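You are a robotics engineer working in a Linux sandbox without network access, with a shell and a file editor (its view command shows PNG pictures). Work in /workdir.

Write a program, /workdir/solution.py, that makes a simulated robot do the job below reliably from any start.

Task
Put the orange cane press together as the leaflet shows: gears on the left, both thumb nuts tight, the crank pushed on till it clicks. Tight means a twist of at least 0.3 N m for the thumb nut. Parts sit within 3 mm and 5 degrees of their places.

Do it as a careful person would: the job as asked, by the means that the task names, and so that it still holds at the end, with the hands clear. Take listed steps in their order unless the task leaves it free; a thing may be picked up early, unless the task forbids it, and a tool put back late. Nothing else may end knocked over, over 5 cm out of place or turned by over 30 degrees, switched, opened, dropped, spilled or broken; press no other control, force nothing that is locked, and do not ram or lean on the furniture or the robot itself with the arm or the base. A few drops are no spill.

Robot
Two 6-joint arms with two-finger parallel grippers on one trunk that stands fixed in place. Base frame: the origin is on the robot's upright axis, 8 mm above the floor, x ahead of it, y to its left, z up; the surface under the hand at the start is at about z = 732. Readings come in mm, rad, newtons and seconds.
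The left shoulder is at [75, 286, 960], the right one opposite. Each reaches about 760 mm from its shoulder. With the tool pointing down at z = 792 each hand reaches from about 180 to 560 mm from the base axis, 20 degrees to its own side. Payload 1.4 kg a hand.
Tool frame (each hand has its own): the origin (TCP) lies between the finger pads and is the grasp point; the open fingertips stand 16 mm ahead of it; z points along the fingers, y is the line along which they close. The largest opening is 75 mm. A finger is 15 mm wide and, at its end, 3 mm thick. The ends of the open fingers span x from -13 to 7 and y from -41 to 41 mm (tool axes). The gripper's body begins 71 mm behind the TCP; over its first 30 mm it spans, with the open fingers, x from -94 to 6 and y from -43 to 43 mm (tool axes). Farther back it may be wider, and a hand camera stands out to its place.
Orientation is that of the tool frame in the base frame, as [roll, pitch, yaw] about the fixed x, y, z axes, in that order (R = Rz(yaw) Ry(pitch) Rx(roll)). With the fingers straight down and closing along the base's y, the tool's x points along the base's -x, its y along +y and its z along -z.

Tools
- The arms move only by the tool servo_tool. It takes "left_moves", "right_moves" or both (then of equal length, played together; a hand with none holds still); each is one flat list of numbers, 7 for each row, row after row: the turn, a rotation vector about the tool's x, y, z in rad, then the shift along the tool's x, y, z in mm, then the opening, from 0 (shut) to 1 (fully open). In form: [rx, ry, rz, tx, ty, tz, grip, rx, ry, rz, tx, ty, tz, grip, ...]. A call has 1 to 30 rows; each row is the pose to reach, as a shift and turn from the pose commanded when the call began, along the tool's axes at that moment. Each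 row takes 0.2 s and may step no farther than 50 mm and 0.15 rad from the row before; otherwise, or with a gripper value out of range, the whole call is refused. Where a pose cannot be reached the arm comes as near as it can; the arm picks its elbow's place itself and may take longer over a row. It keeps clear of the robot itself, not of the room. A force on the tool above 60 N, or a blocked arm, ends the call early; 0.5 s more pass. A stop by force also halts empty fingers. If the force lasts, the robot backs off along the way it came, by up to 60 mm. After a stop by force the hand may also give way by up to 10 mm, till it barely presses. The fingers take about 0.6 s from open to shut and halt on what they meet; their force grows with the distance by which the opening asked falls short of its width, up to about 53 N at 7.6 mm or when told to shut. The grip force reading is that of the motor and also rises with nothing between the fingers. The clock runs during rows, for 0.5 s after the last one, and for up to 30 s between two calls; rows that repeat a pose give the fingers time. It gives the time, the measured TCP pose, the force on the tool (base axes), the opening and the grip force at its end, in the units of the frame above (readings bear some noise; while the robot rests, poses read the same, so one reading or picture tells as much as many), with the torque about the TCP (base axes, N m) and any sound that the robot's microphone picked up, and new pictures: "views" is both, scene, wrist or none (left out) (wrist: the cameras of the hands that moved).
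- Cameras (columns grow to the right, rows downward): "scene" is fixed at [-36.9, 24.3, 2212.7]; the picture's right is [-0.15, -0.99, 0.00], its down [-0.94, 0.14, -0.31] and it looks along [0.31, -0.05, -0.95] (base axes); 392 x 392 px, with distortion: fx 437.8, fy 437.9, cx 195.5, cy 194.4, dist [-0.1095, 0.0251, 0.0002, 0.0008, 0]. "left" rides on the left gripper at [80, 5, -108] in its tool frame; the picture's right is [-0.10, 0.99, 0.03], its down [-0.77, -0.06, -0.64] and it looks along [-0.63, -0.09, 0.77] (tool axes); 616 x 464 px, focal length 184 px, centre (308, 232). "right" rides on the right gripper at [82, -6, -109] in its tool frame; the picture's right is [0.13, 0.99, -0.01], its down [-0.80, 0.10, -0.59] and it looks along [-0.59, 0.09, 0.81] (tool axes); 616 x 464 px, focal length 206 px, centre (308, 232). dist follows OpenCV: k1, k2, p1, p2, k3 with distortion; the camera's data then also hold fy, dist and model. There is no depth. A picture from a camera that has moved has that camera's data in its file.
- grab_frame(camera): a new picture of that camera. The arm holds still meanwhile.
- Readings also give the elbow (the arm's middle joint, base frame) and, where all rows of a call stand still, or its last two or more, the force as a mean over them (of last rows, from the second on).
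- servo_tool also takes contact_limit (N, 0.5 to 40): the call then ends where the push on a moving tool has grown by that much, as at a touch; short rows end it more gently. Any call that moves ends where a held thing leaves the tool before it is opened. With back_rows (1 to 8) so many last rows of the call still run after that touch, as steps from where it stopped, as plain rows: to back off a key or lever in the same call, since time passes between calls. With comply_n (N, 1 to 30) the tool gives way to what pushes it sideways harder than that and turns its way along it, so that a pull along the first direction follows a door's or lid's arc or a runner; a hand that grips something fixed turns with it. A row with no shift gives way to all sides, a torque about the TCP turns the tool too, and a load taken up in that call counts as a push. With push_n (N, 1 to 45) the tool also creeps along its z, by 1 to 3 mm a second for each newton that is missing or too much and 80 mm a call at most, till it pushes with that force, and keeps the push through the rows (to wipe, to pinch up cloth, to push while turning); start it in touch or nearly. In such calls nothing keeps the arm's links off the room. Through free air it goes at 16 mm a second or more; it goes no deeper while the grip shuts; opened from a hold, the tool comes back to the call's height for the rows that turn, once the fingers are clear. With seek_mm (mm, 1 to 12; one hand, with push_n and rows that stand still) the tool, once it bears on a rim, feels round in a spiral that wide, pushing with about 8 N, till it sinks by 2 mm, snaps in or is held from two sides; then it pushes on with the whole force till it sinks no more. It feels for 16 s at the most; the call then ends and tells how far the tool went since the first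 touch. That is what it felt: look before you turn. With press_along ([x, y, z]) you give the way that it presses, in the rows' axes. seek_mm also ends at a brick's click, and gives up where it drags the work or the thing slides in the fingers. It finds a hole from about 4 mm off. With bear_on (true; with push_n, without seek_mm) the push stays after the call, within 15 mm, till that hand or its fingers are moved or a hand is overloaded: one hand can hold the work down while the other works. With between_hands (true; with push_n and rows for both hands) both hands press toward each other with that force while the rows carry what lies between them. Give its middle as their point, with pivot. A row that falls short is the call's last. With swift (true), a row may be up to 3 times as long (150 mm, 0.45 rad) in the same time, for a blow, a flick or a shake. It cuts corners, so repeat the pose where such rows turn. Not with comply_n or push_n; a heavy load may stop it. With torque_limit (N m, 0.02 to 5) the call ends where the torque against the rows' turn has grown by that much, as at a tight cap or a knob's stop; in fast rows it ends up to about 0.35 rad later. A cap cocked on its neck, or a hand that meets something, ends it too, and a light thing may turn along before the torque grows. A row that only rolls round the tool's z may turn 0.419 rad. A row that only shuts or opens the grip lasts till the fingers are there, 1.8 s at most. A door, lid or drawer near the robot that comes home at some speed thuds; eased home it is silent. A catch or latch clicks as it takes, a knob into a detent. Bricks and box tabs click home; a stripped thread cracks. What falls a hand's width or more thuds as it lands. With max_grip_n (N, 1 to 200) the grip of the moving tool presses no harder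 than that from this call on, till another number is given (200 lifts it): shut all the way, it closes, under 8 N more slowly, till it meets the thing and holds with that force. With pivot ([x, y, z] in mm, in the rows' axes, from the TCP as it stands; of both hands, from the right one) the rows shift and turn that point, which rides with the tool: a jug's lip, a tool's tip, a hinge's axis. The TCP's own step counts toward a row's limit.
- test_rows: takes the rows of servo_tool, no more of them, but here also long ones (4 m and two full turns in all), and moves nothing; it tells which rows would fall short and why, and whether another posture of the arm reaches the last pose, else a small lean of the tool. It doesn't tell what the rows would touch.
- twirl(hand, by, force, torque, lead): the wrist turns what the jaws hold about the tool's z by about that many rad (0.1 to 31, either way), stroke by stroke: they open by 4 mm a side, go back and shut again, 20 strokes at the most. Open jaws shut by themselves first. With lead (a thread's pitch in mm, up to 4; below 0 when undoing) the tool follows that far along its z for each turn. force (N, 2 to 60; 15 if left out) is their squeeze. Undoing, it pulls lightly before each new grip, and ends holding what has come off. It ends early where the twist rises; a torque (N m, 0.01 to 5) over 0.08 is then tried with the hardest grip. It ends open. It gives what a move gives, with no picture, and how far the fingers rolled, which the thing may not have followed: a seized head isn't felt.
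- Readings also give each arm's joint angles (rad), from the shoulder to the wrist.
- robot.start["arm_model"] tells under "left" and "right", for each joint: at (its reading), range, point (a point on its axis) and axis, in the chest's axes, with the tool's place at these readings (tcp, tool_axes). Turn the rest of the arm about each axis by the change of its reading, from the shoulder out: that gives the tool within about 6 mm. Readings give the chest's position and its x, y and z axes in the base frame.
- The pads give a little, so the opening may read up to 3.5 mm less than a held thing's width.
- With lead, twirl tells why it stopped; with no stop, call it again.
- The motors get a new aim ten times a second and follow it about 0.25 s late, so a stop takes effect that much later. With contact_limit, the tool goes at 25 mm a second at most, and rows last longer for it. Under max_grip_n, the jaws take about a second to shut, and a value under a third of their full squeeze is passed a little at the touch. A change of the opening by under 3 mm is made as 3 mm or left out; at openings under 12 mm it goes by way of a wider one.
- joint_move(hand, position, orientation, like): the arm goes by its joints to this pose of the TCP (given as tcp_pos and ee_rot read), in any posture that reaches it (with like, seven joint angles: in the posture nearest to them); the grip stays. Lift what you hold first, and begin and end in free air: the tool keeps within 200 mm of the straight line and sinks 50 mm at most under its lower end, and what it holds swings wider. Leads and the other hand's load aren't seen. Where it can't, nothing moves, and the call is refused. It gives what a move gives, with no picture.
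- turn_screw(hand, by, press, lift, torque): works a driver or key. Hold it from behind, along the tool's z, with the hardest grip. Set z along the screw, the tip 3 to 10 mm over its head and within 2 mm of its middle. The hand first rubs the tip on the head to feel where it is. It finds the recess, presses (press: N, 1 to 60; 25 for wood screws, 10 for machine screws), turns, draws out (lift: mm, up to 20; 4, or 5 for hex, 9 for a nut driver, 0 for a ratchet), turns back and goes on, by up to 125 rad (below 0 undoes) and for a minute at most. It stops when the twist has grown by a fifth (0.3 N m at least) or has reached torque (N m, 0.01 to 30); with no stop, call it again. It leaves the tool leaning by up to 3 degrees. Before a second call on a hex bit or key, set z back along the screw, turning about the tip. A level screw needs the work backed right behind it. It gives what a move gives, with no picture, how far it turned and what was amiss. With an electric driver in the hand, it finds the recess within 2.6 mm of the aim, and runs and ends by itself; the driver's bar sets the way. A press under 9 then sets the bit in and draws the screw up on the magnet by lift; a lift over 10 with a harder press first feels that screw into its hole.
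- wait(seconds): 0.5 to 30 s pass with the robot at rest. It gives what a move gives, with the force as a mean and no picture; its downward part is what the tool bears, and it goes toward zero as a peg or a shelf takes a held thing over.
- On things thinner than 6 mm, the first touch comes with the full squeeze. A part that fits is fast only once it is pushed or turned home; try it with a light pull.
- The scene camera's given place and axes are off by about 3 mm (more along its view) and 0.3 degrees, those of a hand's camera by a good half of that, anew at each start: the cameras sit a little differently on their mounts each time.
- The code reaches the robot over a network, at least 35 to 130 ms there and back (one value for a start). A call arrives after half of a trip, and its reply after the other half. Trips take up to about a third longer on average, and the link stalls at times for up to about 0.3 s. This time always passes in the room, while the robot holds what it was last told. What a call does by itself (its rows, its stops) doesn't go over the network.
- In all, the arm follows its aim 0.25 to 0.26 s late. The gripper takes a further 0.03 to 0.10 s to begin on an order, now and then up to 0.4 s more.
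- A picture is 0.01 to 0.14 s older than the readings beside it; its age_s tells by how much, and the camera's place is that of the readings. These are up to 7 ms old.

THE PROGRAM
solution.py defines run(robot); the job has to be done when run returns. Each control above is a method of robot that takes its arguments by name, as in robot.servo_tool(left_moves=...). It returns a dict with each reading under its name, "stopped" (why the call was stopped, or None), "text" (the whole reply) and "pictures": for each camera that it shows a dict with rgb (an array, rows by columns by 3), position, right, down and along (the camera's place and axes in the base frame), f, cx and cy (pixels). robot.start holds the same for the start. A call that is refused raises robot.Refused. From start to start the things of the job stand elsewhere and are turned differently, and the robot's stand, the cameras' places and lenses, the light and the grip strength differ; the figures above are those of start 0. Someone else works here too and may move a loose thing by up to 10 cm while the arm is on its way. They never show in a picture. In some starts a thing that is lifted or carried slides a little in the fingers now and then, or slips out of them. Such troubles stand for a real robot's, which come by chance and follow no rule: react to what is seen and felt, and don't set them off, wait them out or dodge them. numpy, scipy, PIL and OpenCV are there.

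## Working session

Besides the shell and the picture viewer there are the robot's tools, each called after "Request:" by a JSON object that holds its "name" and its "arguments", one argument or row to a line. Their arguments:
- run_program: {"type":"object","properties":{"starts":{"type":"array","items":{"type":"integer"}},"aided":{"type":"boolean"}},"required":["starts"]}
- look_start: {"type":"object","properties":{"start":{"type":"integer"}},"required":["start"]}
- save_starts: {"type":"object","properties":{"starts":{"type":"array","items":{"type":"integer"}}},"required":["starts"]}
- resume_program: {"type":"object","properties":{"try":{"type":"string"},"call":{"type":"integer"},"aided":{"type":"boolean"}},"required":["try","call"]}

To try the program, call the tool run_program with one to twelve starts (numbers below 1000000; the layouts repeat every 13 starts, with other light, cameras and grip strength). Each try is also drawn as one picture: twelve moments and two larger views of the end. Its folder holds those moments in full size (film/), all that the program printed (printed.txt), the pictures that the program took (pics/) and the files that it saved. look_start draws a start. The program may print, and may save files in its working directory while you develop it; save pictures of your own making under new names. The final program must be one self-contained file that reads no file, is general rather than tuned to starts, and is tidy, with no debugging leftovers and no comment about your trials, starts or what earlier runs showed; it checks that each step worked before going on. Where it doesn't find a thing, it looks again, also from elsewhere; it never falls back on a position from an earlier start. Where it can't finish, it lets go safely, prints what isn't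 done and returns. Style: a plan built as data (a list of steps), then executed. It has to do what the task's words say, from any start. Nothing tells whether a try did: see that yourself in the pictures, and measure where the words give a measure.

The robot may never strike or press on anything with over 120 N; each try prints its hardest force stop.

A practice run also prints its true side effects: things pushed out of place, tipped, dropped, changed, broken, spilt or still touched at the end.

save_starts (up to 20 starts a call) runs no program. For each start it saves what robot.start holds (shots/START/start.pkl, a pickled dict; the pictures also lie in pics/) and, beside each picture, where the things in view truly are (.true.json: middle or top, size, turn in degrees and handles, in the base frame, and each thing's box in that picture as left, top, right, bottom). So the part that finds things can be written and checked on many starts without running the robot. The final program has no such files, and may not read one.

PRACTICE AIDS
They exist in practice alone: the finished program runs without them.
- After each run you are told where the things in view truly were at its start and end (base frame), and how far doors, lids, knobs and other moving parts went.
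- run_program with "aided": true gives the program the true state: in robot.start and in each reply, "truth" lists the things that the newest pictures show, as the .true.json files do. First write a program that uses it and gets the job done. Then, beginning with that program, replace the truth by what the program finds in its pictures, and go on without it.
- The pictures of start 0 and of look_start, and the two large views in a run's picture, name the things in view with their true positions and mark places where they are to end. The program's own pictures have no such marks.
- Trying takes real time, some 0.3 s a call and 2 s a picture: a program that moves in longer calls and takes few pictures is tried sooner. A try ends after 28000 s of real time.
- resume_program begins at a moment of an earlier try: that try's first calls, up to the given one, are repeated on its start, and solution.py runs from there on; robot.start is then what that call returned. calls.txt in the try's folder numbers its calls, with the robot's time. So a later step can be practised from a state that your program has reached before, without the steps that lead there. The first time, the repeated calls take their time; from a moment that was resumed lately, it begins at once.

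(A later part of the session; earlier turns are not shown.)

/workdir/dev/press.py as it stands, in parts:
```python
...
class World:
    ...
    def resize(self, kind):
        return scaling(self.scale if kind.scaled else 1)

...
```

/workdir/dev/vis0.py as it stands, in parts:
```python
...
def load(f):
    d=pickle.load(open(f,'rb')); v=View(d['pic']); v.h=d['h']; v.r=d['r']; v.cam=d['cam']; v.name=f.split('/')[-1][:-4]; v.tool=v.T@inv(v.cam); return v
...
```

View /workdir/runs/080_start553/film.png

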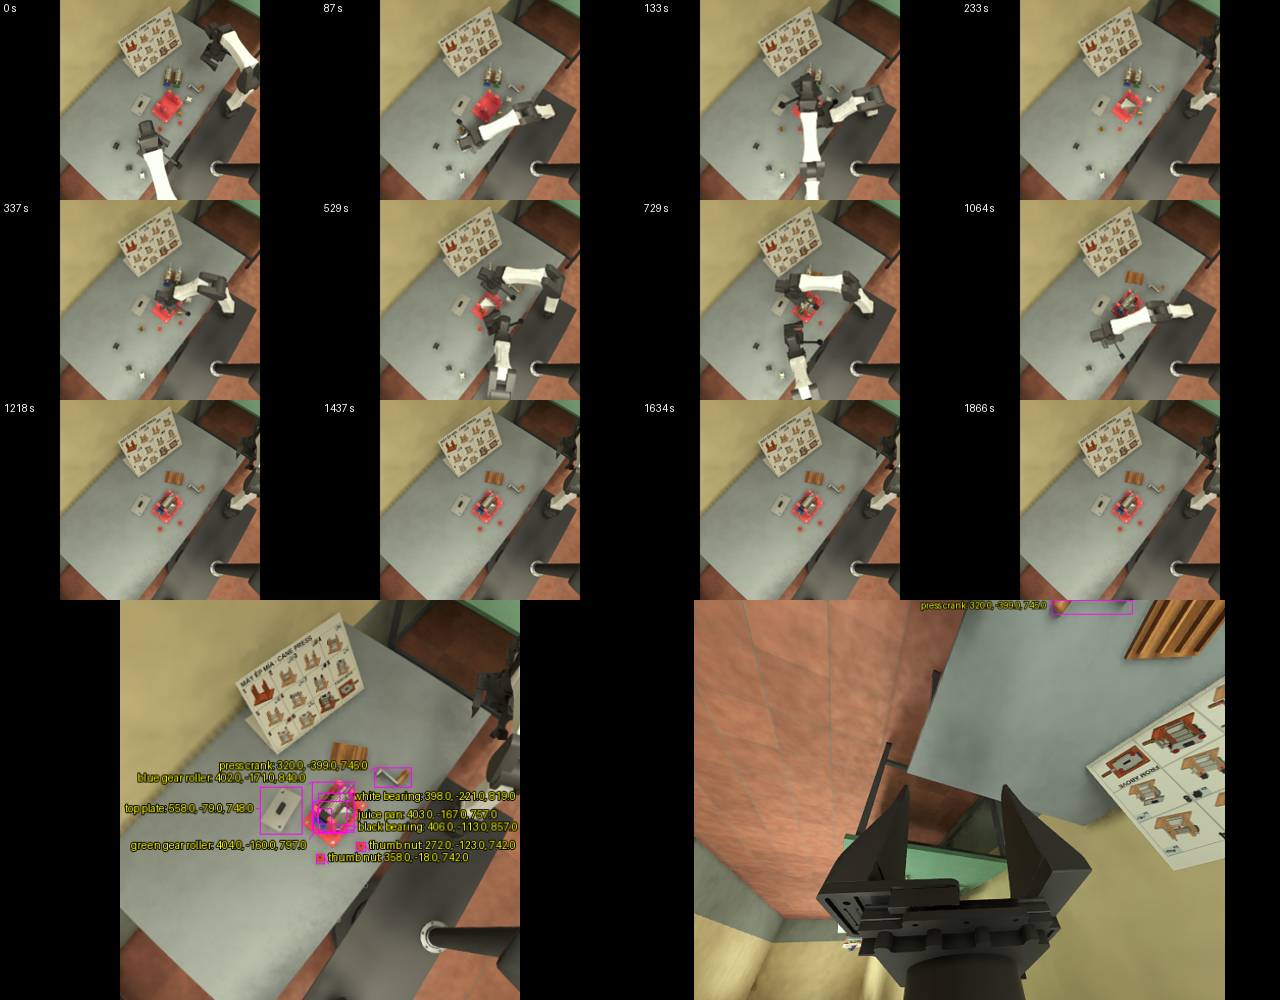

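```bash
cd /workdir && ls runs/080_start553/film runs/080_start553/pics | head -150; wc -l runs/080_start553/calls.txt; head -5 runs/080_start553/calls.txt | cut -c1-300
```

```text
runs/080_start553/film:
00_0s.png
01_87s.png
02_133s.png
03_233s.png
04_337s.png
05_529s.png
06_729s.png
07_1064s.png
08_1218s.png
09_1437s.png
10_1634s.png
11_1866s.png

runs/080_start553/pics:
000_left.json
000_left.png
000_right.json
000_right.png
000_scene.json
000_scene.png
010_scene.json
010_scene.png
012_left.json
012_left.png
015_left.json
015_left.png
017_left.json
017_left.png
019_left.json
019_left.png
024_right.json
024_right.png
027_right.json
027_right.png
029_right.json
029_right.png
031_right.json
031_right.png
038_right.json
038_right.png
048_right.json
048_right.png
055_left.json
055_left.png
056_right.json
056_right.png
058_left.json
058_left.png
059_right.json
059_right.png
065_left.json
065_left.png
066_right.json
066_right.png
070_left.json
070_left.png
071_right.json
071_right.png
104_right.json
104_right.png
109_left.json
109_left.png
114_right.json
114_right.png
119_left.json
119_left.png
122_left.json
122_left.png
135_left.json
135_left.png
139_right.json
139_right.png
144_left.json
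144_left.png
149_right.json
149_right.png
151_right.json
151_right.png
167_right.json
167_right.png
172_left.json
172_left.png
176_right.json
176_right.png
181_left.json
181_left.png
183_left.json
183_left.png
194_left.json
194_left.png
199_right.json
199_right.png
200_left.json
200_left.png
202_right.json
202_right.png
203_left.json
203_left.png
212_left.json
212_left.png
216_right.json
216_right.png
227_right.json
227_right.png
232_left.json
232_left.png
233_right.json
233_right.png
236_left.json
236_left.png
237_right.json
237_right.png
247_right.json
247_right.png
250_right.json
250_right.png
257_right.json
257_right.png
261_right.json
261_right.png
273_left.json
273_left.png
281_left.json
281_left.png
285_right.json
285_right.png
286_left.json
286_left.png
288_right.json
288_right.png
289_left.json
289_left.png
294_right.json
294_right.png
295_left.json
295_left.png
302_left.json
302_left.png
307_right.json
307_right.png
315_right.json
315_right.png
319_left.json
319_left.png
320_right.json
320_right.png
323_left.json
323_left.png
324_right.json
684 runs/080_start553/calls.txt
1 0.8 s joint_move
2 7.4 s servo_tool
3 9.0 s servo_tool
4 9.8 s joint_move
5 10.5 s joint_move
```

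```bash
cd /workdir && cat src/p9_work.py
```

```text
# ------------------------------------------------------------------------------------- the work

SURVEY = np.array([(-15, 340, 1020, 5), (5, 430, 1060, 28), (35, 420, 1060, 25), (55, 350, 1020, 5)])
SURVEY_CHANGES = ((0, 0, 0, 0), (10, 0, -10, 0), (-10, 0, -10, 0), (5, -70, -20, 0))
MOST_MOVES, MOST_REFITS = 30, 8
TIGHT, FIRM, EMPTY = 0.5, 5, 0.9
GROPING = np.array([0.6 * math.sqrt(k) * turn("z", 2.4 * k)[:2, 0] for k in range(36)])


class Worker:
    """Looks, moves and fetches things. `out` lists the hands that are not parked, in the order in which they came."""

    def __init__(self, robot):
        self.robot, self.belief = robot, Filter()
        self.hands = [Hand(robot, side, self.belief) for side in SIDES]
        self.world = World(self.belief, self.hands, robot.start["pictures"]["scene"])
        self.hands[0].partner, self.hands[1].partner = self.hands[::-1]
        self.out, self.surveys = [], 0

    def scene(self):
        return self.world.scene_view(self.robot.grab_frame(camera="scene")["pictures"]["scene"])

    def begin(self):
        """Lifts both arms and swings them aside."""
        for hand in self.hands:
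            hand.rest_here()
            lifted, parked = hand.q - (0, 0.35, 0, 0, 0, 0), stance(hand.side, *PARKED)
            hand.glide([lifted, np.r_[parked[0], lifted[1:]], parked], opening=FULL_OPENING)
            hand.rest_here()

    def look_around(self):
        """Views of the whole table from all cameras, each time from slightly other places."""
        self.park()
        views, change = [self.scene()], SURVEY_CHANGES[self.surveys % len(SURVEY_CHANGES)]
        self.surveys += 1
        for hand in self.hands:
            self.out.append(hand)
            for place in SURVEY + change:
                hand.glide([stance(hand.side, *place)], opening=FULL_OPENING)
                views.insert(1, self.world.hand_view(hand, hand.picture()))
            hand.glide([stance(hand.side, *place) for place in (SURVEY[2], SURVEY[1], PARKED)])
            self.out.pop()
        return views

    def survey(self, extra=()):
        """Finds the frame, and the parts that are not known yet or no longer where they were, the clearer ones first."""
        world, views = self.world, self.look_around()

        def rating(thing):
            return max(world.observe(view, thing) for view in views) if thing else UNSEEN

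        untouched = world.frame is None
        if untouched:
            ahead = (np.abs(AREA_X - 480) < 230) & (np.abs(AREA_Y) < 350)
            world.frame = (self.surveys == 1 and world.discover(views[:1], FRAME, ahead, FAIR)) or world.discover(views, FRAME, ahead)
            if rating(world.frame) < LIKELY:
                world.things, world.frame = [], None
                raise Setback("the frame is not seen")
            world.find_table_top(views)
        else:
            for thing in [thing for thing in [world.frame] + world.loose_things() if rating(thing) < LIKELY and thing.kind.grips]:
                world.distrust(thing.pose(), 0.85)
                world.forget(thing)
        wanted = ON_THE_TABLE + extra
        for least, kind in itertools.product((FAIR, 0), wanted):
            if len(world.find(kind)) < wanted.count(kind):
                thing = world.discover(views, kind, world.odds * world.trust, least, kind.rests + kind.falls * (not untouched))
                if thing and rating(thing) < (SURE if kind in extra else UNSEEN):
                    world.forget(thing)
                elif thing:
                    thing.has_fallen = not untouched
                    thing.doubt = NO_DOUBT * thing.pose()[2, 2] * (1 if untouched else 0.25)
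            if kind is BLUE and untouched and not world.find(REST):
                world.find_rest(views)

    def travel(self, hand, q, opening=None):
        """Takes a hand to a posture by a clear way. Fingers that have no room to open or shut first go where they have."""
        room = Room(self.world, hand, beside=[hand.partner.q])
        if opening is not None and abs(opening - hand.width) > 1 and not room.frees_fingers(hand.q, opening):
            self.travel(hand, next((p for p in (q, *room.escapes(hand.q)) if room.frees_fingers(p, opening)), q))
            hand.grip(opening)
        route = [hand.q, *room.route(q, hand.width if opening is None else opening)]
        hand.glide(route[1:], 35 if hand.opening else 14, opening)
        hand.weigh(route[-2])

    def go(self, hand, tool, opening=None, alone=True):
        """Takes a hand to a tool pose; if it is to be alone, the other one makes room first."""
        if alone:
            self.park(but=hand)
        self.out += [hand] * (hand not in self.out)
        self.travel(hand, hand.joints(tool), opening)

    def park(self, but=None):
        while self.out not in ([], [but]):
            self.travel(self.out[-1], stance(self.out[-1].side, *PARKED))
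            self.out.pop()

    def look(self, hand, subject=None):
        """Takes a picture with a hand's camera and learns from the things near it, but for the subject."""
        world = self.world
        view = world.hand_view(hand, hand.picture())
        hand.forget_views()
        world.take_bearings(view, hand)
        for thing in world.loose_things():
            if thing is not subject and norm(origin(thing.pose() - view.pose())) < 330:
                self.belief.loosen(thing.place, world.lying(thing.place.value, 0.7, 0.02))
                world.observe(view, thing, 0.5)
        return view

    def watch(self, hand, thing, beside=None):
        """Takes a hand to where its camera sees a thing well, alone or beside the other one at these postures."""
        hand.tried.append(best_view(self.world, hand, thing, beside))
        self.go(hand, hand.tried[-1], FULL_OPENING, not beside)

    def look_at_load(self, thing, afresh=False):
        """Sees how a thing sits in the fingers, as it may have slid; `afresh`, also which way up it is."""
        views = [self.look(hand, thing) for hand in self.out[::-1]]
        if not self.world.track(views, thing, twist_spread((0.4, 0.1, 0.4), (0.004, 0.012, 0.004), inv(thing.place.value))):
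            raise Setback(f"the {thing.kind.name} is not seen in the fingers")
        if afresh and self.world.proves_flipped(views[0], thing):
            raise Setback(f"the {thing.kind.name} is the other way up")

    def make_sure(self, hand, thing, tool):
        """Looks whether a thing is still at its place. Gives a tool pose at the thing, set right by that look."""
        world, grip = self.world, inv(thing.pose()) @ tool
        if world.confirm(self.look(hand, thing), thing) < LIKELY:
            world.distrust(thing.pose(), 0.6)
            world.forget(thing)
            raise Setback(f"the {thing.kind.name} is gone")
        if np.abs(difference(thing.pose() @ grip, tool) / tolerance(15, 15, 15, 14)).max() > 1:
            raise Setback(f"the {thing.kind.name} is not where it was")
        return thing.pose() @ grip

    def drag(self, thing, hand, tool, stroke):
        """Moves a thing that cannot be gripped where it lies, with the fingertips on top of it."""
        hand.tried.append(tool)
        self.go(hand, raised(tool, 40 * Z), 0)
        tool = self.make_sure(hand, thing, tool)
        hand.slide(raised(tool, 10 * Z), mm=5)
        hand.settle(raised(tool, 6 * Z), tolerance(3, 3, 4, 3), tries=5)
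        hand.rake(tool, stroke, 5)
        place = raised(thing.place.value, stroke - IDLE_WAY * unit(stroke))
        self.belief.reset(thing.place, place, self.world.lying(place, 10, 0.2))
        self.world.confirm(self.look(hand, thing), thing)

    def seize(self, hand, thing, tool, way, grip, width):
        """Comes down a way to a tool pose at a thing and shuts the fingers on it."""
        opening = opening_for(width)
        hand.glide(hand.line(hand.pose(), raised(tool, 40 * unit(way))), 12, opening)
        hand.glide(hand.line(hand.pose(), raised(tool, 5 * Z)), 4, contact_limit=1.5 * LIGHT_TOUCH)
        if norm(origin(hand.pose() - tool)) < 22:
            hand.settle(raised(tool, 4 * Z), tolerance(1.5, 1.5, 4, 2), tries=4)
            hand.settle(tool, tolerance(2, 2, 1.3, 2.5), tries=5)
        arrived = np.abs(difference(hand.pose(), tool) / tolerance(6, 6, 6.5, 7)).max() < 1
        if arrived:
            hand.grip(0)
        if not max(EMPTY, width - 3.5) < hand.width < width + 1.5:
            hand.grip(opening)
            hand.slide(raised(tool, way))
            raise Setback(f"the fingers {'missed' if arrived else 'did not get to'} the {thing.kind.name}")
        place = twist(untwist(inv(hand.pose()) @ tool) * (1, 0, 1, 0, 1, 0)) @ inv(grip)
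        self.world.hand_over(thing, hand, place, twist_spread((2.5, 0.7, 2.5), (0.015, 0.02, 0.015), inv(place)))
        hand.bear(thing.kind.weight, apply(place, [thing.kind.balance])[0])

    def pick(self, thing, planner):
        """Takes a thing from the table."""
        choice = planner.best_grip(thing, self.out[:1])
        if choice is None:
            return self.drag(thing, *planner.best_pull(thing))
        hand, tool, grip, width = choice
        hand.tried.append(tool)
        above = raised(tool, way_out(tool))
        self.go(hand, above, FULL_OPENING if Room(self.world, hand).crowding(above, 0 * Z, FULL_OPENING) < 0.5 else opening_for(width))
        self.seize(hand, thing, self.make_sure(hand, thing, tool), way_out(tool), grip, width)
        thing.home, thing.grip, thing.last_hold = thing.pose(), inv(thing.place.value), None
        hand.slide(raised(hand.pose(), way_out(tool)))

    def lay(self, hand, thing, spot, pose):
        """Lowers the held thing to a pose below it, by touch, and lets it drop onto the spot."""
        world = self.world
        hand.feel(between(hand.pose(), pose @ inv(thing.place.value), 2))
        place = shift(*origin(thing.pose() - pose)[:2]) @ inv(world.table.pose()) @ spot
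        hand.release(20)
        world.hand_over(thing, world.table, place, world.lying(place, 3, 0.08))
        hand.slide(raised(hand.pose(), way_out(hand.pose())))

    def set_down(self, hand, thing, spot, tool):
        pose, corners = tool @ thing.place.value, self.world.scale * thing.kind.shape.corners
        pose = shift(z=apply(spot, corners)[:, 2].min() - apply(pose, corners)[:, 2].min()) @ pose
        self.go(hand, raised(pose, 45 * Z) @ inv(thing.place.value))
        self.look_at_load(thing)
        hand.feel(between(hand.pose(), raised(pose, 10 * Z) @ inv(thing.place.value), 4))
        if hand.settle(raised(pose, 7 * Z), tolerance(4, 4, 4, 1.5), thing.place.value, tries=3) > 2.5:
            self.world.distrust(spot, 0.9)
            hand.slide(raised(hand.pose(), 30 * Z))
            raise Setback("something lies in the way")
        self.lay(hand, thing, spot, pose)

    def put_back(self, thing):
        """Lays the held thing where it was taken from."""
        thing.place.value = inv(thing.grip)
        self.go(thing.carrier, raised(thing.home, way_out(thing.home @ thing.grip)) @ thing.grip)
        self.lay(thing.carrier, thing, thing.home, thing.home)

    def enter(self, hand, thing, step, release):
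        """Brings the held thing into the mouth of its seat; if it meets the rim, tries a little aside.

        Gives its poses on the way in, by the way that is left.
        """
        world, mouth = self.world, step.entry

        def on_way(left, aside=0.0):
            way = max(left - step.drops[release], 0) * step.direction + aside
            return world.frame.pose() @ world.sized(raised(step.releases[release], way))

        tools = np.array([on_way(left) for left in (0, step.entry, step.entry + step.hover)]) @ inv(thing.place.value)
        hand.tried.append(tools[0])
        self.go(hand, tools[-1])
        with contextlib.suppress(Setback):
            margins = np.array([15 * Z, 20 * SIDES[hand.side] * Y, -50 * tools[0, :3, 2]])
            self.watch(hand.partner, thing, list(hand.joints(raised(tools[:, None], margins).reshape(-1, 4, 4))))
        self.look_at_load(thing, afresh=True)
        for aside in step.play * GROPING[:step.tries] @ [X, np.cross(X, step.direction)]:
            hand.slide(*(on_way(mouth + spare, aside) @ inv(thing.place.value) for spare in (12, 9)))
            axes = world.frame.pose()[:3, :3]
            turns, tangent = hand.arc(axes @ step.direction, thing.place.value)
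            axes += np.outer(tangent - axes @ step.direction, step.direction)
            for _ in range(3):
                self.look_at_load(thing)
                before = thing.pose()
                miss = hand.settle(raised(on_way(mouth, aside), 7 * tangent), step.aim, thing.place.value, axes)
                if miss < 1 and norm(origin(thing.pose() - before)) < 6:
                    break
            for beyond in (0, 6):
                hand.swing(turns * (step.entry - step.probe - beyond - self.way_left(thing, step)))
                depth = step.entry - self.way_left(thing, step)
                if depth > 0.7 * step.probe:
                    return on_way
            mouth = step.entry - np.clip(depth - 3, -2.5, 2.5)
        hand.slide(on_way(step.entry + step.hover) @ inv(thing.place.value))
        raise Setback(f"the {thing.kind.name} did not find its way in")

    def way_left(self, thing, step):
        """How far a thing is from its seat along the way in, going by its foremost corner."""
        world, corners = self.world, thing.kind.shape.corners
        now = apply(world.sized(inv(world.frame.pose()) @ thing.pose(), -1), corners)
        return (now @ step.direction).min() - (apply(step.seat, corners) @ step.direction).min()

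    def let_go(self, hand, thing, pose):
        hand.release(12)

    def shove_home(self, hand, thing, pose):
        """Lets the pan go on its near stop; the fingertip outside it shoves it off, so that it drops between the stops."""
        frame = self.world.frame.pose()
        hand.settle(pose, tolerance(1.2, 0.5, 1.2, (0.6, 2, 0.5)), thing.place.value, frame)
        start = hand.pose()
        hand.release(18)
        tips = np.sort(apply(inv(frame) @ start, box(3, hand.width / 2, [2 * PAD]))[:, 0])
        goal = raised(start, frame[:3, :3] @ (-PAN_EDGE * self.world.scale - tips[1], 0, 3))
        for beyond, within in ((-9, 3), (-2, 1.2), (4, 1.5)):
            hand.settle(raised(goal, beyond * frame[:3, 0]), tolerance(within, 0.8, 2, 1.5), axes=frame, tries=4)
        hand.glide(hand.line(goal, raised(goal, 3 * Z - 6 * frame[:3, 0])), 12, hand.width + 6)

    def leave(self, hand, thing, step, way):
        self.world.hand_over(thing, self.world.frame, self.world.sized(step.seat), twist_spread(1.5, 0.03))
        hand.slide(raised(hand.pose(), way))

    def lower_in(self, hand, thing, step, release):
        """Lowers the held thing into its seat and lets it go. It is lined up anew at each stop and where it snags."""
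        drop, grip = step.drops[release], inv(thing.place.value)
        way, left_at = (step.entry + step.hover - drop) * Z, inv(step.seat) @ raised(step.releases[release], step.retake - drop * Z)
< truncated lines 272-309 >
...lick")
        for force in np.arange(1.2, 6, 0.2):
            if left_after(force, 0) < innermost + 0.6 * ROLLER_PLAY:
                break
        thing.fitted = True
        hand.release(12)
        self.leave(hand, thing, step, -50 * hand.pose()[:3, 2])

    def take_out(self, thing, step):
        """Takes a thing out of the frame about as it was put in. Tells whether the fingers can get at it."""
        hand, approach, way, grip, width = thing.last_hold
        room, offsets = Room(self.world, hand, thing), np.stack(grid((0, -4, 4), (0, -4, 4), (0, 3)), -1)
        tools = raised(thing.pose() @ approach, offsets)
        _, choice = cheapest(2 * norm(offsets), lambda i: room.crowding(tools[i], way, width + 6))
        if choice is None:
            return False
        tool, approach = tools[choice], inv(thing.pose()) @ tools[choice]
        self.go(hand, raised(tool, way), opening_for(width))
        self.look(hand)
        self.seize(hand, thing, thing.pose() @ approach, way, grip, width)
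        hand.slide(raised(tool, way))
        return True

    def hover(self, thing, hand, tool):
        """Brings the shut fingers over a tool pose at a thing in the frame. Gives that pose, set right by a look."""
        hold = inv(thing.pose()) @ tool
        self.go(hand, raised(tool, 40 * Z), 0)
        self.look(hand)
        hand.settle(raised(thing.pose() @ hold, 40 * Z), tolerance(1.5, 1.5, 4, 2), tries=4)
        return thing.pose() @ hold

    def ease_in(self, pan, step):
        """Nudges a pan that rests on a stop, so that it drops between the stops. If it is amiss otherwise, it is taken out."""
        world = self.world
        x, _, z, _, pitch, _ = difference(pan.place.value, world.sized(step.seat))
        ahead = math.copysign(17, pitch - x * DEG / 2) - x
        way = ahead * world.frame.pose()[:3, 0]
        on_stop = z < 9 and (abs(x) > step.within[0] or z > step.within[2] or abs(pitch) > step.within[4])
        choice = on_stop and best_touch(world, pan, (-10 if ahead > 0 else 20) - PAN_EDGE, 14, way)
        if not choice:
            return self.take_out(pan, step)
        choice[0].rake(self.hover(pan, *choice), way, 1.5)
        return True

    def mesh_gears(self, bearing, step):
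        """Rolls the blue roller under a bearing that stands a tooth too high. If it is amiss otherwise, it is taken out."""
        world = self.world
        height = (bearing.place.value - world.sized(step.seat))[2, 3]
        if (height > 9 or bearing.refits > 2) and self.take_out(bearing, step):
            return True
        roller, way = world.find(BLUE)[0], -18 * world.frame.pose()[:3, 0]
        choice = best_touch(world, roller, 9, 20, way)
        if choice:
            choice[0].rake(self.hover(roller, *choice), way, 4)
        return bool(choice)

    def inspect(self, thing, step):
        """Looks for a thing on the way to its seat, from ever more sides if in doubt. Tells whether it is seen to sit amiss."""
        world, seat, errors = self.world, self.world.sized(step.seat), []
        places = raised(seat, np.vstack([np.arange(0, step.entry, 7)[:, None] * step.direction, *step.astray]))
        for count, hand in enumerate(2 * sorted(self.hands, key=lambda hand: hand not in self.out[:1]), 1):
            with contextlib.suppress(Setback):
                self.watch(hand, thing)
                if world.locate([self.look(hand, thing)], thing, places, lambda _: spread(step.slack)) >= step.least:
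                    errors.append(difference(thing.place.value, seat))
            seen = 2 * len(errors) >= count
            if seen and count >= step.looks and np.abs(np.median(errors, 0) / step.within).max() < 1:
                return False
        if not seen:
            self.survey((thing.kind,))
            if len(world.find(thing.kind)) > ON_THE_TABLE.count(thing.kind):
                world.forget(thing)
            raise Setback(f"the {thing.kind.name} is not seen in the frame")
        thing.place.value = displaced(seat, np.median(errors, 0))
        return True

    def check_seat(self, thing, step):
        """Makes sure that a thing has come to its seat, and mends that if not."""
        thing.amiss = self.inspect(thing, step)
        thing.refits += thing.amiss
        if thing.amiss and thing.refits <= MOST_REFITS and step.mend(self, thing, step):
            raise Setback(f"the {thing.kind.name} did not sit right")
        self.world.hand_over(thing, self.world.frame, self.world.sized(step.seat), twist_spread(0.5, 0.01))
        thing.fitted = True

    def centre_pan(self, pan, step):
        """Checks the pan's seat, draws it by its near wall to the middle of its play, and checks again.

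        The fingertips can only pull, so they come in ever smaller steps and stop short rather than late.
        """
        self.check_seat(pan, step)
        world, back = self.world, -self.world.frame.pose()[:3, 0]
        choice = not pan.amiss and best_touch(world, pan, 24 - PAN_EDGE, 14, 15 * back, (0,))
        if choice:
            pan.fitted = False
            hand, tool = choice[0], self.hover(pan, *choice)
            way = next((mm for mm in np.arange(0, 25, 0.25)
                        if gap(gripper_shape(0), raised(tool, mm * back), pan.kind.shape, world.body(pan)) <= 0), 0)
            hand.feel(between(hand.pose(), tool, 4))
            for short, within in ((9.5, 2), (6.5, 1), (4.3, 0.6)):
                hand.settle(raised(tool, (way - short) * back), tolerance(within, 1.5, 2, 1.5), axes=tool, tries=5)
            hand.slide(raised(tool, 5 * Z), raised(tool, 50 * Z))
            self.check_seat(pan, step)

    def screw_down(self, nut, step):
        """Turns a nut down its stud, stroke by stroke, till it sits on the plate and is firm.

        Each stroke in a row that is soon stopped adds to its firmness; one that stalls or shows the twist, once more.
        A nut that has had twice its turns is as firm as the pads can make it.
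        """
        world, seat = self.world, self.world.sized(step.seat)
        hand, stroke = best_stroke(world, world.frame.pose() @ seat, nut)
        world.hand_over(nut, world.frame, raised(seat, THREAD_LENGTH * Z), twist_spread((0.4, 0.4, 4), (0.01, 0.01, 0.2)))
        hand.tried.append(nut.pose() @ stroke[0])
        self.go(hand, raised(hand.tried[-1], way_out(hand.tried[-1], 35)), opening_for(NUT_WIDTH))
        firmness = misses = 0
        for _ in range(round(4 * math.pi * THREAD_LENGTH / THREAD_PITCH / STROKE_STEP / (len(stroke) - 1))):
            self.belief.loosen(nut.place, twist_spread((0, 0, 1), (0, 0, 0.1)))
            misses += world.observe(self.look(hand, nut), nut) < LIKELY
            height = max(0, (nut.place.value - seat)[2, 3])
            if firmness >= FIRM or misses > 3:
                break
            tools = world.frame.pose() @ raised(seat, height * Z) @ stroke
            hand.slide(tools[0])
            if hand.settle(tools[0], tolerance(2, 2, 1.5, 3), tries=6) > 3:
                break
            hand.grip(0)
            gripped, before = abs(hand.width - NUT_WIDTH * world.scale) < 4, hand.pose()
            stopped = gripped and not hand.rub(tools[1:], 5 * (height > 6), torque_limit=TIGHT)
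            turned = difference(before, hand.pose())[5] / DEG if stopped else np.inf
            signs = int(turned < 38) + int(turned < 11 or -hand.torque[2] > 0.8 * TIGHT)
            firmness = firmness + signs if signs else 0
            misses += 2 * (not gripped)
            hand.grip(opening_for(NUT_WIDTH))
            path = hand.joints(tools)
            hand.glide(path[norm(path - hand.q).argmin()::-1], 50)
        else:
            firmness = FIRM
        hand.slide(raised(hand.pose(), way_out(hand.pose(), 35)))
        nut.fitted = firmness >= FIRM and height < 3
        if not nut.fitted:
            self.inspect(nut, step)
            raise Setback("the nut did not go down tight")

    def advance(self, step, planner):
        """Does the next thing that the step needs. Tells whether the step is done."""
        world = self.world
        parts = [thing for thing in world.find(step.kind) if not thing.fitted]
        if not parts:
            raise Setback(f"no {step.kind.name} is seen")
        thing = min(parts, key=lambda part: (part.carrier is world.table, norm(origin(part.pose() - world.frame.pose()))))
        if thing.carrier is world.table:
            self.pick(thing, planner)
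        elif thing.carrier is world.frame:
            step.finish(self, thing, step)
        else:
            try:
                self.look_at_load(thing, afresh=True)
                release, spot = planner.best_place(thing)
            except Setback:
                self.put_back(thing)
                raise
            if spot is None:
                step.fit(self, thing.carrier, thing, step, release)
            else:
                self.set_down(thing.carrier, thing, *spot)
        return thing.fitted

    def held_things(self):
        return [thing for thing in self.world.things if thing.carrier in self.hands]

    def take_stock(self, step, in_doubt):
        """Looks for what has slipped from the fingers, and over the table if in doubt or if no part for the step is known."""
        world, seat = self.world, self.world.sized(step.seat)
        for thing in self.held_things():
            if thing.carrier.opening or thing.carrier.width <= EMPTY:
                thing.carrier.release(12)
                if thing.last_hold and norm(origin(world.frame.pose() @ seat - thing.pose())[:2]) < 30:
                    world.hand_over(thing, world.frame, seat, twist_spread(1.5, 0.03))
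                    self.inspect(thing, step)
                else:
                    world.forget(thing)
                    self.survey()
        if (in_doubt and not self.held_things()) or all(thing.fitted for thing in world.find(step.kind)):
            self.survey()

    def carry_out(self, step):
        planner, in_a_row = None, 0
        for hand in self.hands:
            hand.tried.clear()
        for _ in range(MOST_MOVES):
            try:
                self.take_stock(step, in_a_row % 3 == 2)
                planner = planner or Planner(self.world, step)
                if self.advance(step, planner):
                    return True
                in_a_row = 0
            except (Setback, self.robot.Refused) as setback:
                in_a_row += 1
                print(f"{step.title}: {setback}")
        for thing in self.held_things():
            with contextlib.suppress(Setback, self.robot.Refused):
                self.put_back(thing)
        return False


# ------------------------------------------------------------------------------------- the plan

@dataclass(eq=False)
class Step:
    """One part to fit. It comes to its `seat` in the frame against `direction`, and meets its guides `entry` before.

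    It is lined up there within `aim`, held in one of the `attitudes`, and let go one of the `drops` short of the seat,
    with room for a `shove`. Then it is looked for along that way and at the places `astray` from the seat, give or take
    `slack`, in at least so many `looks`, of which those rated `least` or better count. If it is not `within` these limits
    of the seat, that is mended.
    """
    title: str
    kind: Kind
    seat: np.ndarray
    attitudes: np.ndarray
    entry: float
    aim: np.ndarray
    play: float
    hover: float = 38
    drops: tuple = (0,)
    direction: tuple = (0, 0, 1)
    stops: tuple = ()
    shove: float = 0
    retake: tuple = (0, 0, 0)
    within: tuple = tuple(tolerance(4, 4, 5, 7))
    slack: tuple = tuple(tolerance(1.5, 1.5, 2.5, 2.3))
    looks: int = 1
    least: float = LIKELY
    astray: tuple = ()
    probe: float = 8
    tries: int = 12
    fit: callable = Worker.lower_in
    let_go: callable = Worker.let_go
    finish: callable = Worker.check_seat
    mend: callable = Worker.take_out

    def __post_init__(self):
        self.direction = np.array(self.direction, float)
        which, self.drops = grid(np.arange(len(self.attitudes)), self.drops)
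        self.releases = raised(self.seat @ self.attitudes[which], self.drops[:, None] * self.direction)


EITHER_WAY = turn("z", np.array([0, math.pi]))
FAR_EDGE_UP = np.vstack([shift(-PAN_EDGE - 6) @ turn("y", -tilt * DEG) @ shift(PAN_EDGE) @ EITHER_WAY for tilt in (25, 30, 35, 40)])


def bearing_steps(kind, height, drops, **more):
    return [Step(f"{side} {kind.name}", kind, shift(0, -SIDES[side] * CHEEK_Y, height), EITHER_WAY, POST_TOP - height,
                 tolerance(0.9, 0.45, 3.5, (1.8, 1.8, 1.0)), 1.0, drops=drops, **more) for side in SIDES]


def roller_step(kind, height):
    return Step(kind.name, kind, shift(z=height), turn("y", ANY_TURN), POST_TOP + 22 - height,
                tolerance(2.5, 1.5, 5, 1.5), 2.0, 30, (1, 5), stops=(30,))


def nut_step(side):
    seat = shift(SIDES[side] * STUD_X, -SIDES[side] * CHEEK_Y, POST_TOP + PLATE_THICKNESS)
    return Step(f"{side} thumb nut", NUT, seat, turn("z", ANY_TURN), STUD_TOP - seat[2, 3], tolerance(0.4, 0.4, 3.5, (1.5, 1.5, 8)), 0.8, 25,
                (THREAD_LENGTH,), finish=Worker.screw_down)


PLAN = [
    Step("juice pan", PAN, shift(z=BASE_TOP), FAR_EDGE_UP, POST_TOP - BASE_TOP - 9, tolerance(3.0, 1.2, 5, 1.5), 2.0, 25,
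         (7,), stops=(60, 16), probe=14, shove=20, retake=(13, 0, 3),
         let_go=Worker.shove_home, finish=Worker.centre_pan, mend=Worker.ease_in,
         astray=tuple((side * x, 0, 3.5) for side in (-1, 1) for x in range(11, 60, 7)),
         slack=tolerance(2.5, 1.5, 0.8, (0.6, 2.3, 2.3)), within=tolerance(3.2, 1.65, 1.5, (4, 1.7, 4)), looks=4, least=0.48),
    *bearing_steps(BRASS, SLOT_FOOT, (24, 32, 40, 48, 56, 64)),
    roller_step(GREEN, GREEN_AXIS),
    *bearing_steps(WHITE, GREEN_AXIS, (0, 8, 16, 24, 56)),
    roller_step(BLUE, BLUE_AXIS),
    *bearing_steps(BLACK, BLUE_AXIS, (8, 14), within=tolerance(4, 4, 2.8, 7), mend=Worker.mesh_gears),
    Step("top plate", PLATE, shift(z=POST_TOP), EITHER_WAY, STUD_TOP - POST_TOP, tolerance(0.55, 0.55, 3, (1.3, 1.3, 0.4)), 1.2, 25),
    *map(nut_step, SIDES),
    Step("crank", CRANK, shift(0, 18 - BLUE_END, BLUE_AXIS + 2), turn("y", np.arange(-90, 91, 15) * DEG), 18,
         tolerance(0.4, 3.5, 0.4, (1.2, 5, 1.2)), 1.0, 25, direction=(0, -1, 0), probe=15, tries=36, fit=Worker.push_on),
]


def run(robot):
    worker = Worker(robot)
    with contextlib.suppress(Setback, robot.Refused):
        worker.begin()
    undone = list(itertools.dropwhile(worker.carry_out, PLAN))
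    with contextlib.suppress(Setback, robot.Refused):
        worker.park()
    faults = [thing.kind.name for thing in worker.world.things if thing.fitted and thing.amiss] + [step.title for step in undone]
    print("Not done: " + ", ".join(faults) if faults else "The press is put together.")
```

```bash
cd /workdir && awk '$2>720 && $2<1130' runs/080_start553/calls.txt | tr '\n' ';' | cut -c1-6000; echo; ls runs/080_start553/pics/*.png | sed 's/.*\///' | awk -F_ '$1>380' | tr '\n' ' '; cat dev/mont.py
```

```text
278 726.1 s servo_tool;279 726.1 s grab_frame;280 726.5 s grab_frame;281 728.9 s servo_tool;282 729.0 s grab_frame;283 729.3 s grab_frame;284 731.2 s servo_tool;285 732.3 s servo_tool;286 734.7 s servo_tool;287 739.4 s servo_tool;288 740.8 s servo_tool;289 744.3 s servo_tool;290 751.2 s servo_tool;291 754.6 s servo_tool;292 754.7 s grab_frame;293 763.7 s servo_tool;294 768.7 s servo_tool;295 768.8 s grab_frame;296 770.7 s servo_tool;297 775.2 s servo_tool;298 776.4 s servo_tool;299 777.5 s servo_tool;300 778.7 s servo_tool;301 781.8 s servo_tool;302 781.8 s grab_frame;303 789.0 s servo_tool;304 790.3 s servo_tool;305 790.4 s grab_frame;306 793.4 s servo_tool;307 795.0 s servo_tool;308 796.3 s servo_tool;309 798.7 s servo_tool;310 804.9 s servo_tool;311 811.6 s servo_tool;312 812.7 s servo_tool;313 812.8 s grab_frame;314 814.4 s servo_tool;315 817.6 s servo_tool;316 818.7 s servo_tool;317 819.9 s servo_tool;318 821.0 s servo_tool;319 822.2 s servo_tool;320 824.2 s servo_tool;321 824.2 s grab_frame;322 831.5 s servo_tool;323 834.2 s servo_tool;324 841.5 s servo_tool;325 843.2 s servo_tool;326 843.3 s grab_frame;327 843.6 s grab_frame;328 845.9 s servo_tool;329 845.9 s grab_frame;330 846.2 s grab_frame;331 848.0 s servo_tool;332 849.1 s servo_tool;333 851.5 s servo_tool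;334 855.8 s servo_tool;335 857.1 s servo_tool;336 860.5 s servo_tool;337 867.6 s servo_tool;338 869.3 s servo_tool;339 873.8 s servo_tool;340 873.8 s grab_frame;341 886.8 s servo_tool;342 886.9 s grab_frame;343 888.3 s servo_tool;344 891.3 s servo_tool;345 892.4 s servo_tool;346 893.6 s servo_tool;347 894.7 s servo_tool;348 895.9 s servo_tool;349 897.8 s servo_tool;350 897.9 s grab_frame;351 905.4 s servo_tool;352 906.7 s servo_tool;353 913.9 s servo_tool;354 914.0 s grab_frame;355 914.2 s grab_frame;356 916.1 s servo_tool;357 916.2 s grab_frame;358 916.5 s grab_frame;359 919.4 s servo_tool;360 921.6 s servo_tool;361 921.7 s grab_frame;362 922.0 s grab_frame;363 924.0 s servo_tool;364 926.7 s servo_tool;365 928.0 s servo_tool;366 930.8 s servo_tool;367 937.6 s servo_tool;368 940.7 s servo_tool;369 940.7 s grab_frame;370 947.1 s servo_tool;371 952.1 s servo_tool;372 952.2 s grab_frame;373 953.6 s servo_tool;374 956.4 s servo_tool;375 957.5 s servo_tool;376 958.7 s servo_tool;377 959.8 s servo_tool;378 961.0 s servo_tool;379 962.1 s servo_tool;380 963.3 s servo_tool;381 964.5 s servo_tool;382 966.4 s servo_tool;383 966.5 s grab_frame;384 973.6 s servo_tool;385 975.0 s servo_tool;386 975.1 s grab_frame;387 978.0 s servo_tool;388 979.1 s servo_tool;389 980.7 s servo_tool;390 982.1 s servo_tool;391 984.3 s servo_tool;392 990.6 s servo_tool;393 997.3 s servo_tool;394 998.9 s servo_tool;395 998.9 s grab_frame;396 1008.2 s servo_tool;397 1009.8 s servo_tool;398 1016.2 s servo_tool;399 1016.2 s grab_frame;400 1017.9 s servo_tool;401 1020.7 s servo_tool;402 1021.8 s servo_tool;403 1023.0 s servo_tool;404 1024.2 s servo_tool;405 1025.3 s servo_tool;406 1026.5 s servo_tool;407 1027.6 s servo_tool;408 1028.8 s servo_tool;409 1029.9 s servo_tool;410 1032.3 s servo_tool;411 1032.3 s grab_frame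;412 1040.0 s servo_tool;413 1043.2 s servo_tool;414 1043.2 s grab_frame;415 1045.9 s servo_tool;416 1047.7 s servo_tool;417 1049.0 s servo_tool;418 1051.4 s servo_tool;419 1057.1 s servo_tool;420 1063.8 s servo_tool;421 1064.7 s servo_tool;422 1064.8 s grab_frame;423 1075.0 s servo_tool;424 1076.0 s servo_tool;425 1081.6 s servo_tool;426 1081.7 s grab_frame;427 1083.5 s servo_tool;428 1088.5 s servo_tool;429 1089.7 s servo_tool;430 1090.8 s servo_tool;431 1092.0 s servo_tool;432 1095.1 s servo_tool;433 1095.2 s grab_frame;434 1102.3 s servo_tool;435 1107.7 s servo_tool;436 1114.2 s servo_tool;437 1114.2 s grab_frame;438 1114.5 s grab_frame;439 1117.0 s servo_tool;440 1117.0 s grab_frame;441 1117.3 s grab_frame;442 1119.0 s servo_tool;443 1120.2 s servo_tool;444 1121.3 s servo_tool;445 1121.4 s grab_frame;446 1121.7 s grab_frame;447 1124.9 s servo_tool;448 1127.0 s servo_tool;449 1128.9 s servo_tool;

384_right.png 386_right.png 394_right.png 399_left.png 400_right.png 402_left.png 403_right.png 406_left.png 407_right.png 414_right.png 417_left.png 429_left.png 432_left.png 441_right.png 446_left.png 458_left.png 461_left.png 470_right.png 474_left.png 481_left.png 485_right.png 486_left.png 488_right.png 489_left.png 494_right.png 495_left.png 503_left.png 506_scene.png 508_left.png 510_left.png 512_left.png 514_left.png 518_right.png 520_right.png 522_right.png 524_right.png 527_scene.png 529_left.png 531_left.png 533_left.png 535_left.png 538_right.png 540_right.png 542_right.png 544_right.png 546_scene.png 548_left.png 550_left.png 552_left.png 554_left.png 558_right.png 560_right.png 562_right.png 564_right.png 568_right.png 571_scene.png 573_left.png 575_left.png 577_left.png 579_left.png 583_right.png 585_right.png 587_right.png 589_right.png 592_scene.png 594_left.png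 596_left.png 598_left.png 600_left.png 604_right.png 606_right.png 608_right.png 610_right.png 613_scene.png 615_left.png 617_left.png 619_left.png 621_left.png 624_right.png 626_right.png 628_right.png 630_right.png 632_scene.png 634_left.png 636_left.png 638_left.png 640_left.png 644_right.png 646_right.png 648_right.png 650_right.png 653_scene.png 655_left.png 657_left.png 659_left.png 661_left.png 665_right.png 667_right.png 669_right.png 671_right.png 674_scene.png 676_left.png 678_left.png 680_left.png 682_left.png 686_right.png 688_right.png 690_right.png 692_right.png 695_scene.png 697_left.png 699_left.png 701_left.png 703_left.png 706_right.png 708_right.png 710_right.png 712_right.png 714_scene.png 716_left.png 718_left.png 720_left.png 722_left.png 726_right.png 728_right.png 730_right.png 732_right.png import sys,cv2,numpy as np
# usage: mont.py cols scale [crop x0,y0,x1,y1|-] files...   (hand pictures are turned upright)
cols=int(sys.argv[1]);sc=float(sys.argv[2]);crop=sys.argv[3];ims=[]
for f in sys.argv[4:]:
    im=cv2.imread(f)
    if f.endswith(('left.png','right.png')): im=im[::-1,::-1]
    if crop!='-':
        x0,y0,x1,y1=map(int,crop.split(','));im=im[y0:y1,x0:x1]
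    im=cv2.resize(im,None,fx=sc,fy=sc,interpolation=cv2.INTER_CUBIC if sc>1 else cv2.INTER_AREA)
    if ims and im.shape!=ims[0].shape: im=cv2.resize(im,ims[0].shape[1::-1])
    cv2.putText(im,f.split('/')[-1][:-4],(2,12),0,0.45,(0,255,255));ims.append(im)
while len(ims)%cols: ims.append(ims[0]*0)
cv2.imwrite('/workdir/pics/m.png',np.vstack([np.hstack(ims[i:i+cols]) for i in range(0,len(ims),cols)]))
```

```bash
cd /workdir/runs/080_start553/pics && python3 /workdir/dev/mont.py 3 0.8 - 394_right.png 414_right.png 417_left.png 429_left.png 432_left.png 441_right.png 446_left.png 458_left.png 461_left.png; for f in 417_left 429_left 432_left 441_right 446_left; do python3 -c "
import json,sys
d=json.load(open('$f.json')); print('$f', {k:d[k] for k in d if k in ('position','along','age_s')})"; done; ls -la --time-style=full-iso 417_left.png
```

```text
417_left {'position': [519.6, 153.9, 931.9], 'along': [0.0298, 0.5277, -0.8489], 'age_s': 0.05}
429_left {'position': [516.0, 156.1, 930.9], 'along': [0.014, 0.5041, -0.8635], 'age_s': 0.054}
432_left {'position': [264.6, 121.9, 913.7], 'along': [0.4019, -0.3098, -0.8617], 'age_s': 0.025}
441_right {'position': [396.3, 54.2, 933.3], 'along': [-0.5623, 0.2715, -0.7811], 'age_s': 0.039}
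446_left {'position': [283.7, 83.7, 940.5], 'along': [0.105, -0.1048, -0.989], 'age_s': 0.04}
-rw-r--r-- 1 agent agent 306520 1970-01-01 00:00:00.000000000 +0000 417_left.png
```

View /workdir/pics/m.png

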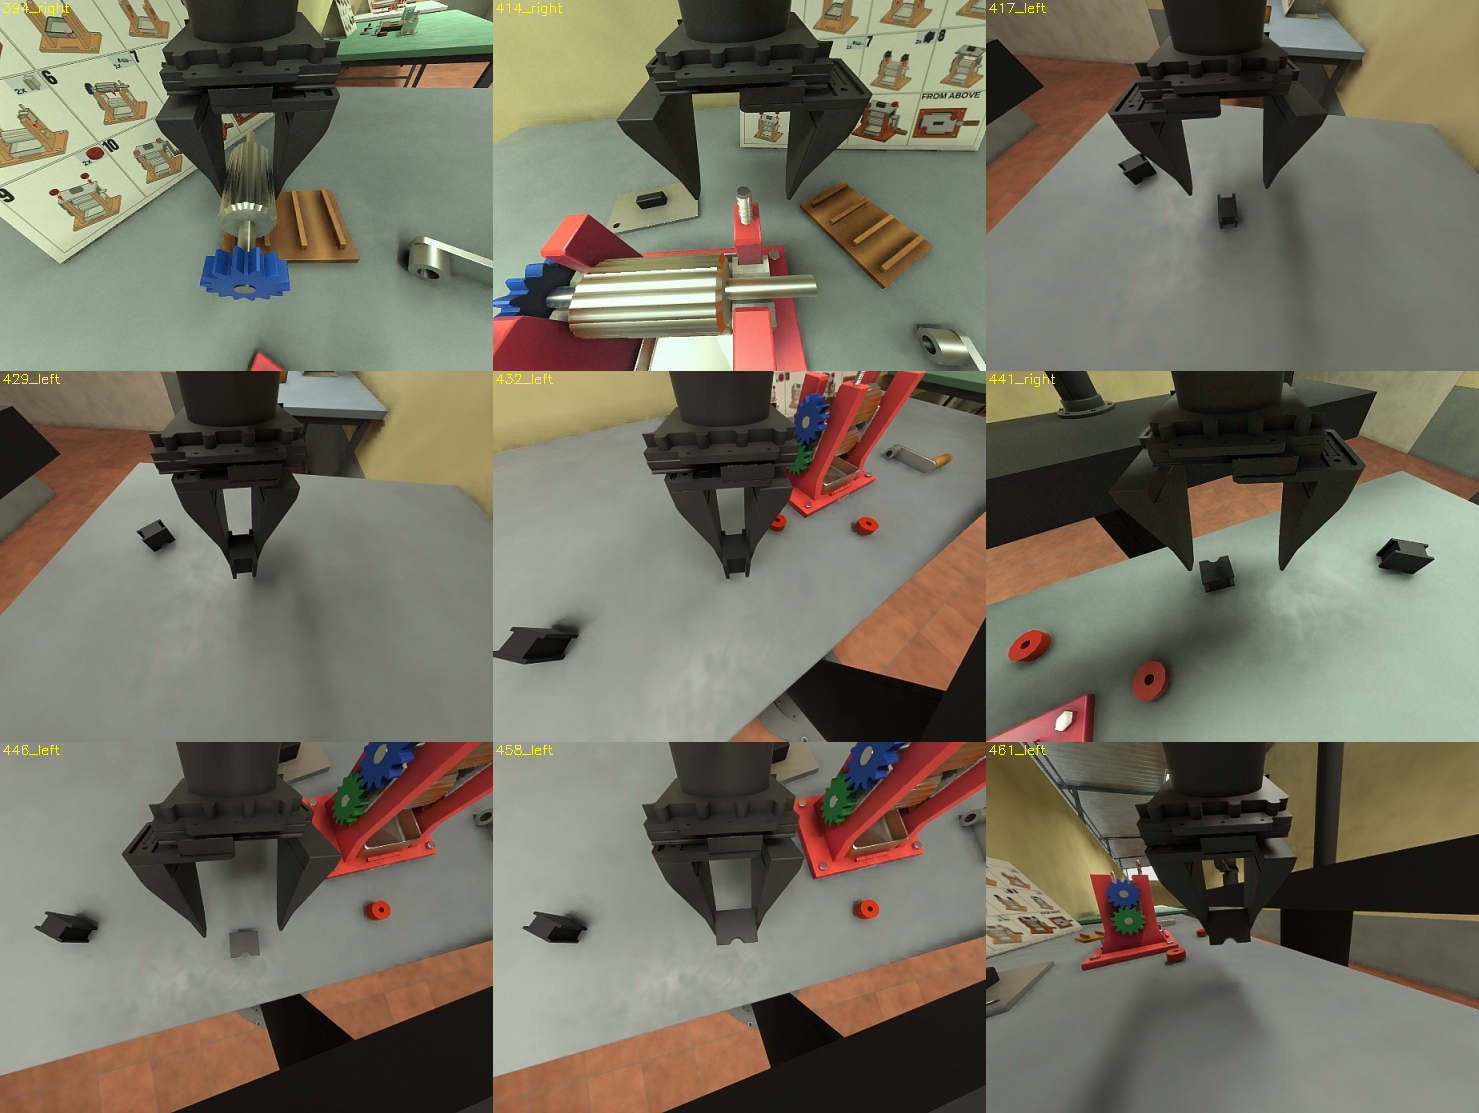

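```bash
cd /workdir/runs/080_start553/pics && python3 /workdir/dev/mont.py 3 0.8 - 461_left.png 470_right.png 474_left.png 481_left.png 485_right.png 486_left.png 506_scene.png 508_left.png 514_left.png; for f in 458_left 461_left 470_right 474_left 481_left; do python3 -c "
import json,sys
d=json.load(open('$f.json')); print('$f', {k:d[k] for k in d if k in ('position','along','down','age_s')})"; done; cd ..; python3 -c "
import cv2,numpy as np
a=[cv2.imread('film/'+f) for f in ('06_729s.png','07_1064s.png')]
print(a[0].shape)
cv2.imwrite('/tmp/f.png',np.hstack([cv2.resize(x,None,fx=1.5,fy=1.5) for x in a]))"
```

```text
458_left {'position': [282.7, 84.9, 942.0], 'down': [0.9279, -0.3438, 0.1443], 'along': [0.1106, -0.1161, -0.9871], 'age_s': 0.045}
461_left {'position': [400.8, 191.6, 825.1], 'down': [-0.219, -0.1042, 0.9701], 'along': [-0.5585, -0.8019, -0.2121], 'age_s': 0.03}
470_right {'position': [241.8, 120.3, 934.5], 'down': [0.6865, -0.4136, 0.598], 'along': [0.5658, -0.2126, -0.7967], 'age_s': 0.037}
474_left {'position': [256.4, 184.7, 854.7], 'down': [0.2991, 0.1324, 0.945], 'along': [0.727, 0.6098, -0.3155], 'age_s': 0.041}
481_left {'position': [257.0, 184.0, 859.5], 'down': [0.2962, 0.1445, 0.9441], 'along': [0.7288, 0.6048, -0.3212], 'age_s': 0.046}
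(400, 640, 3)
```

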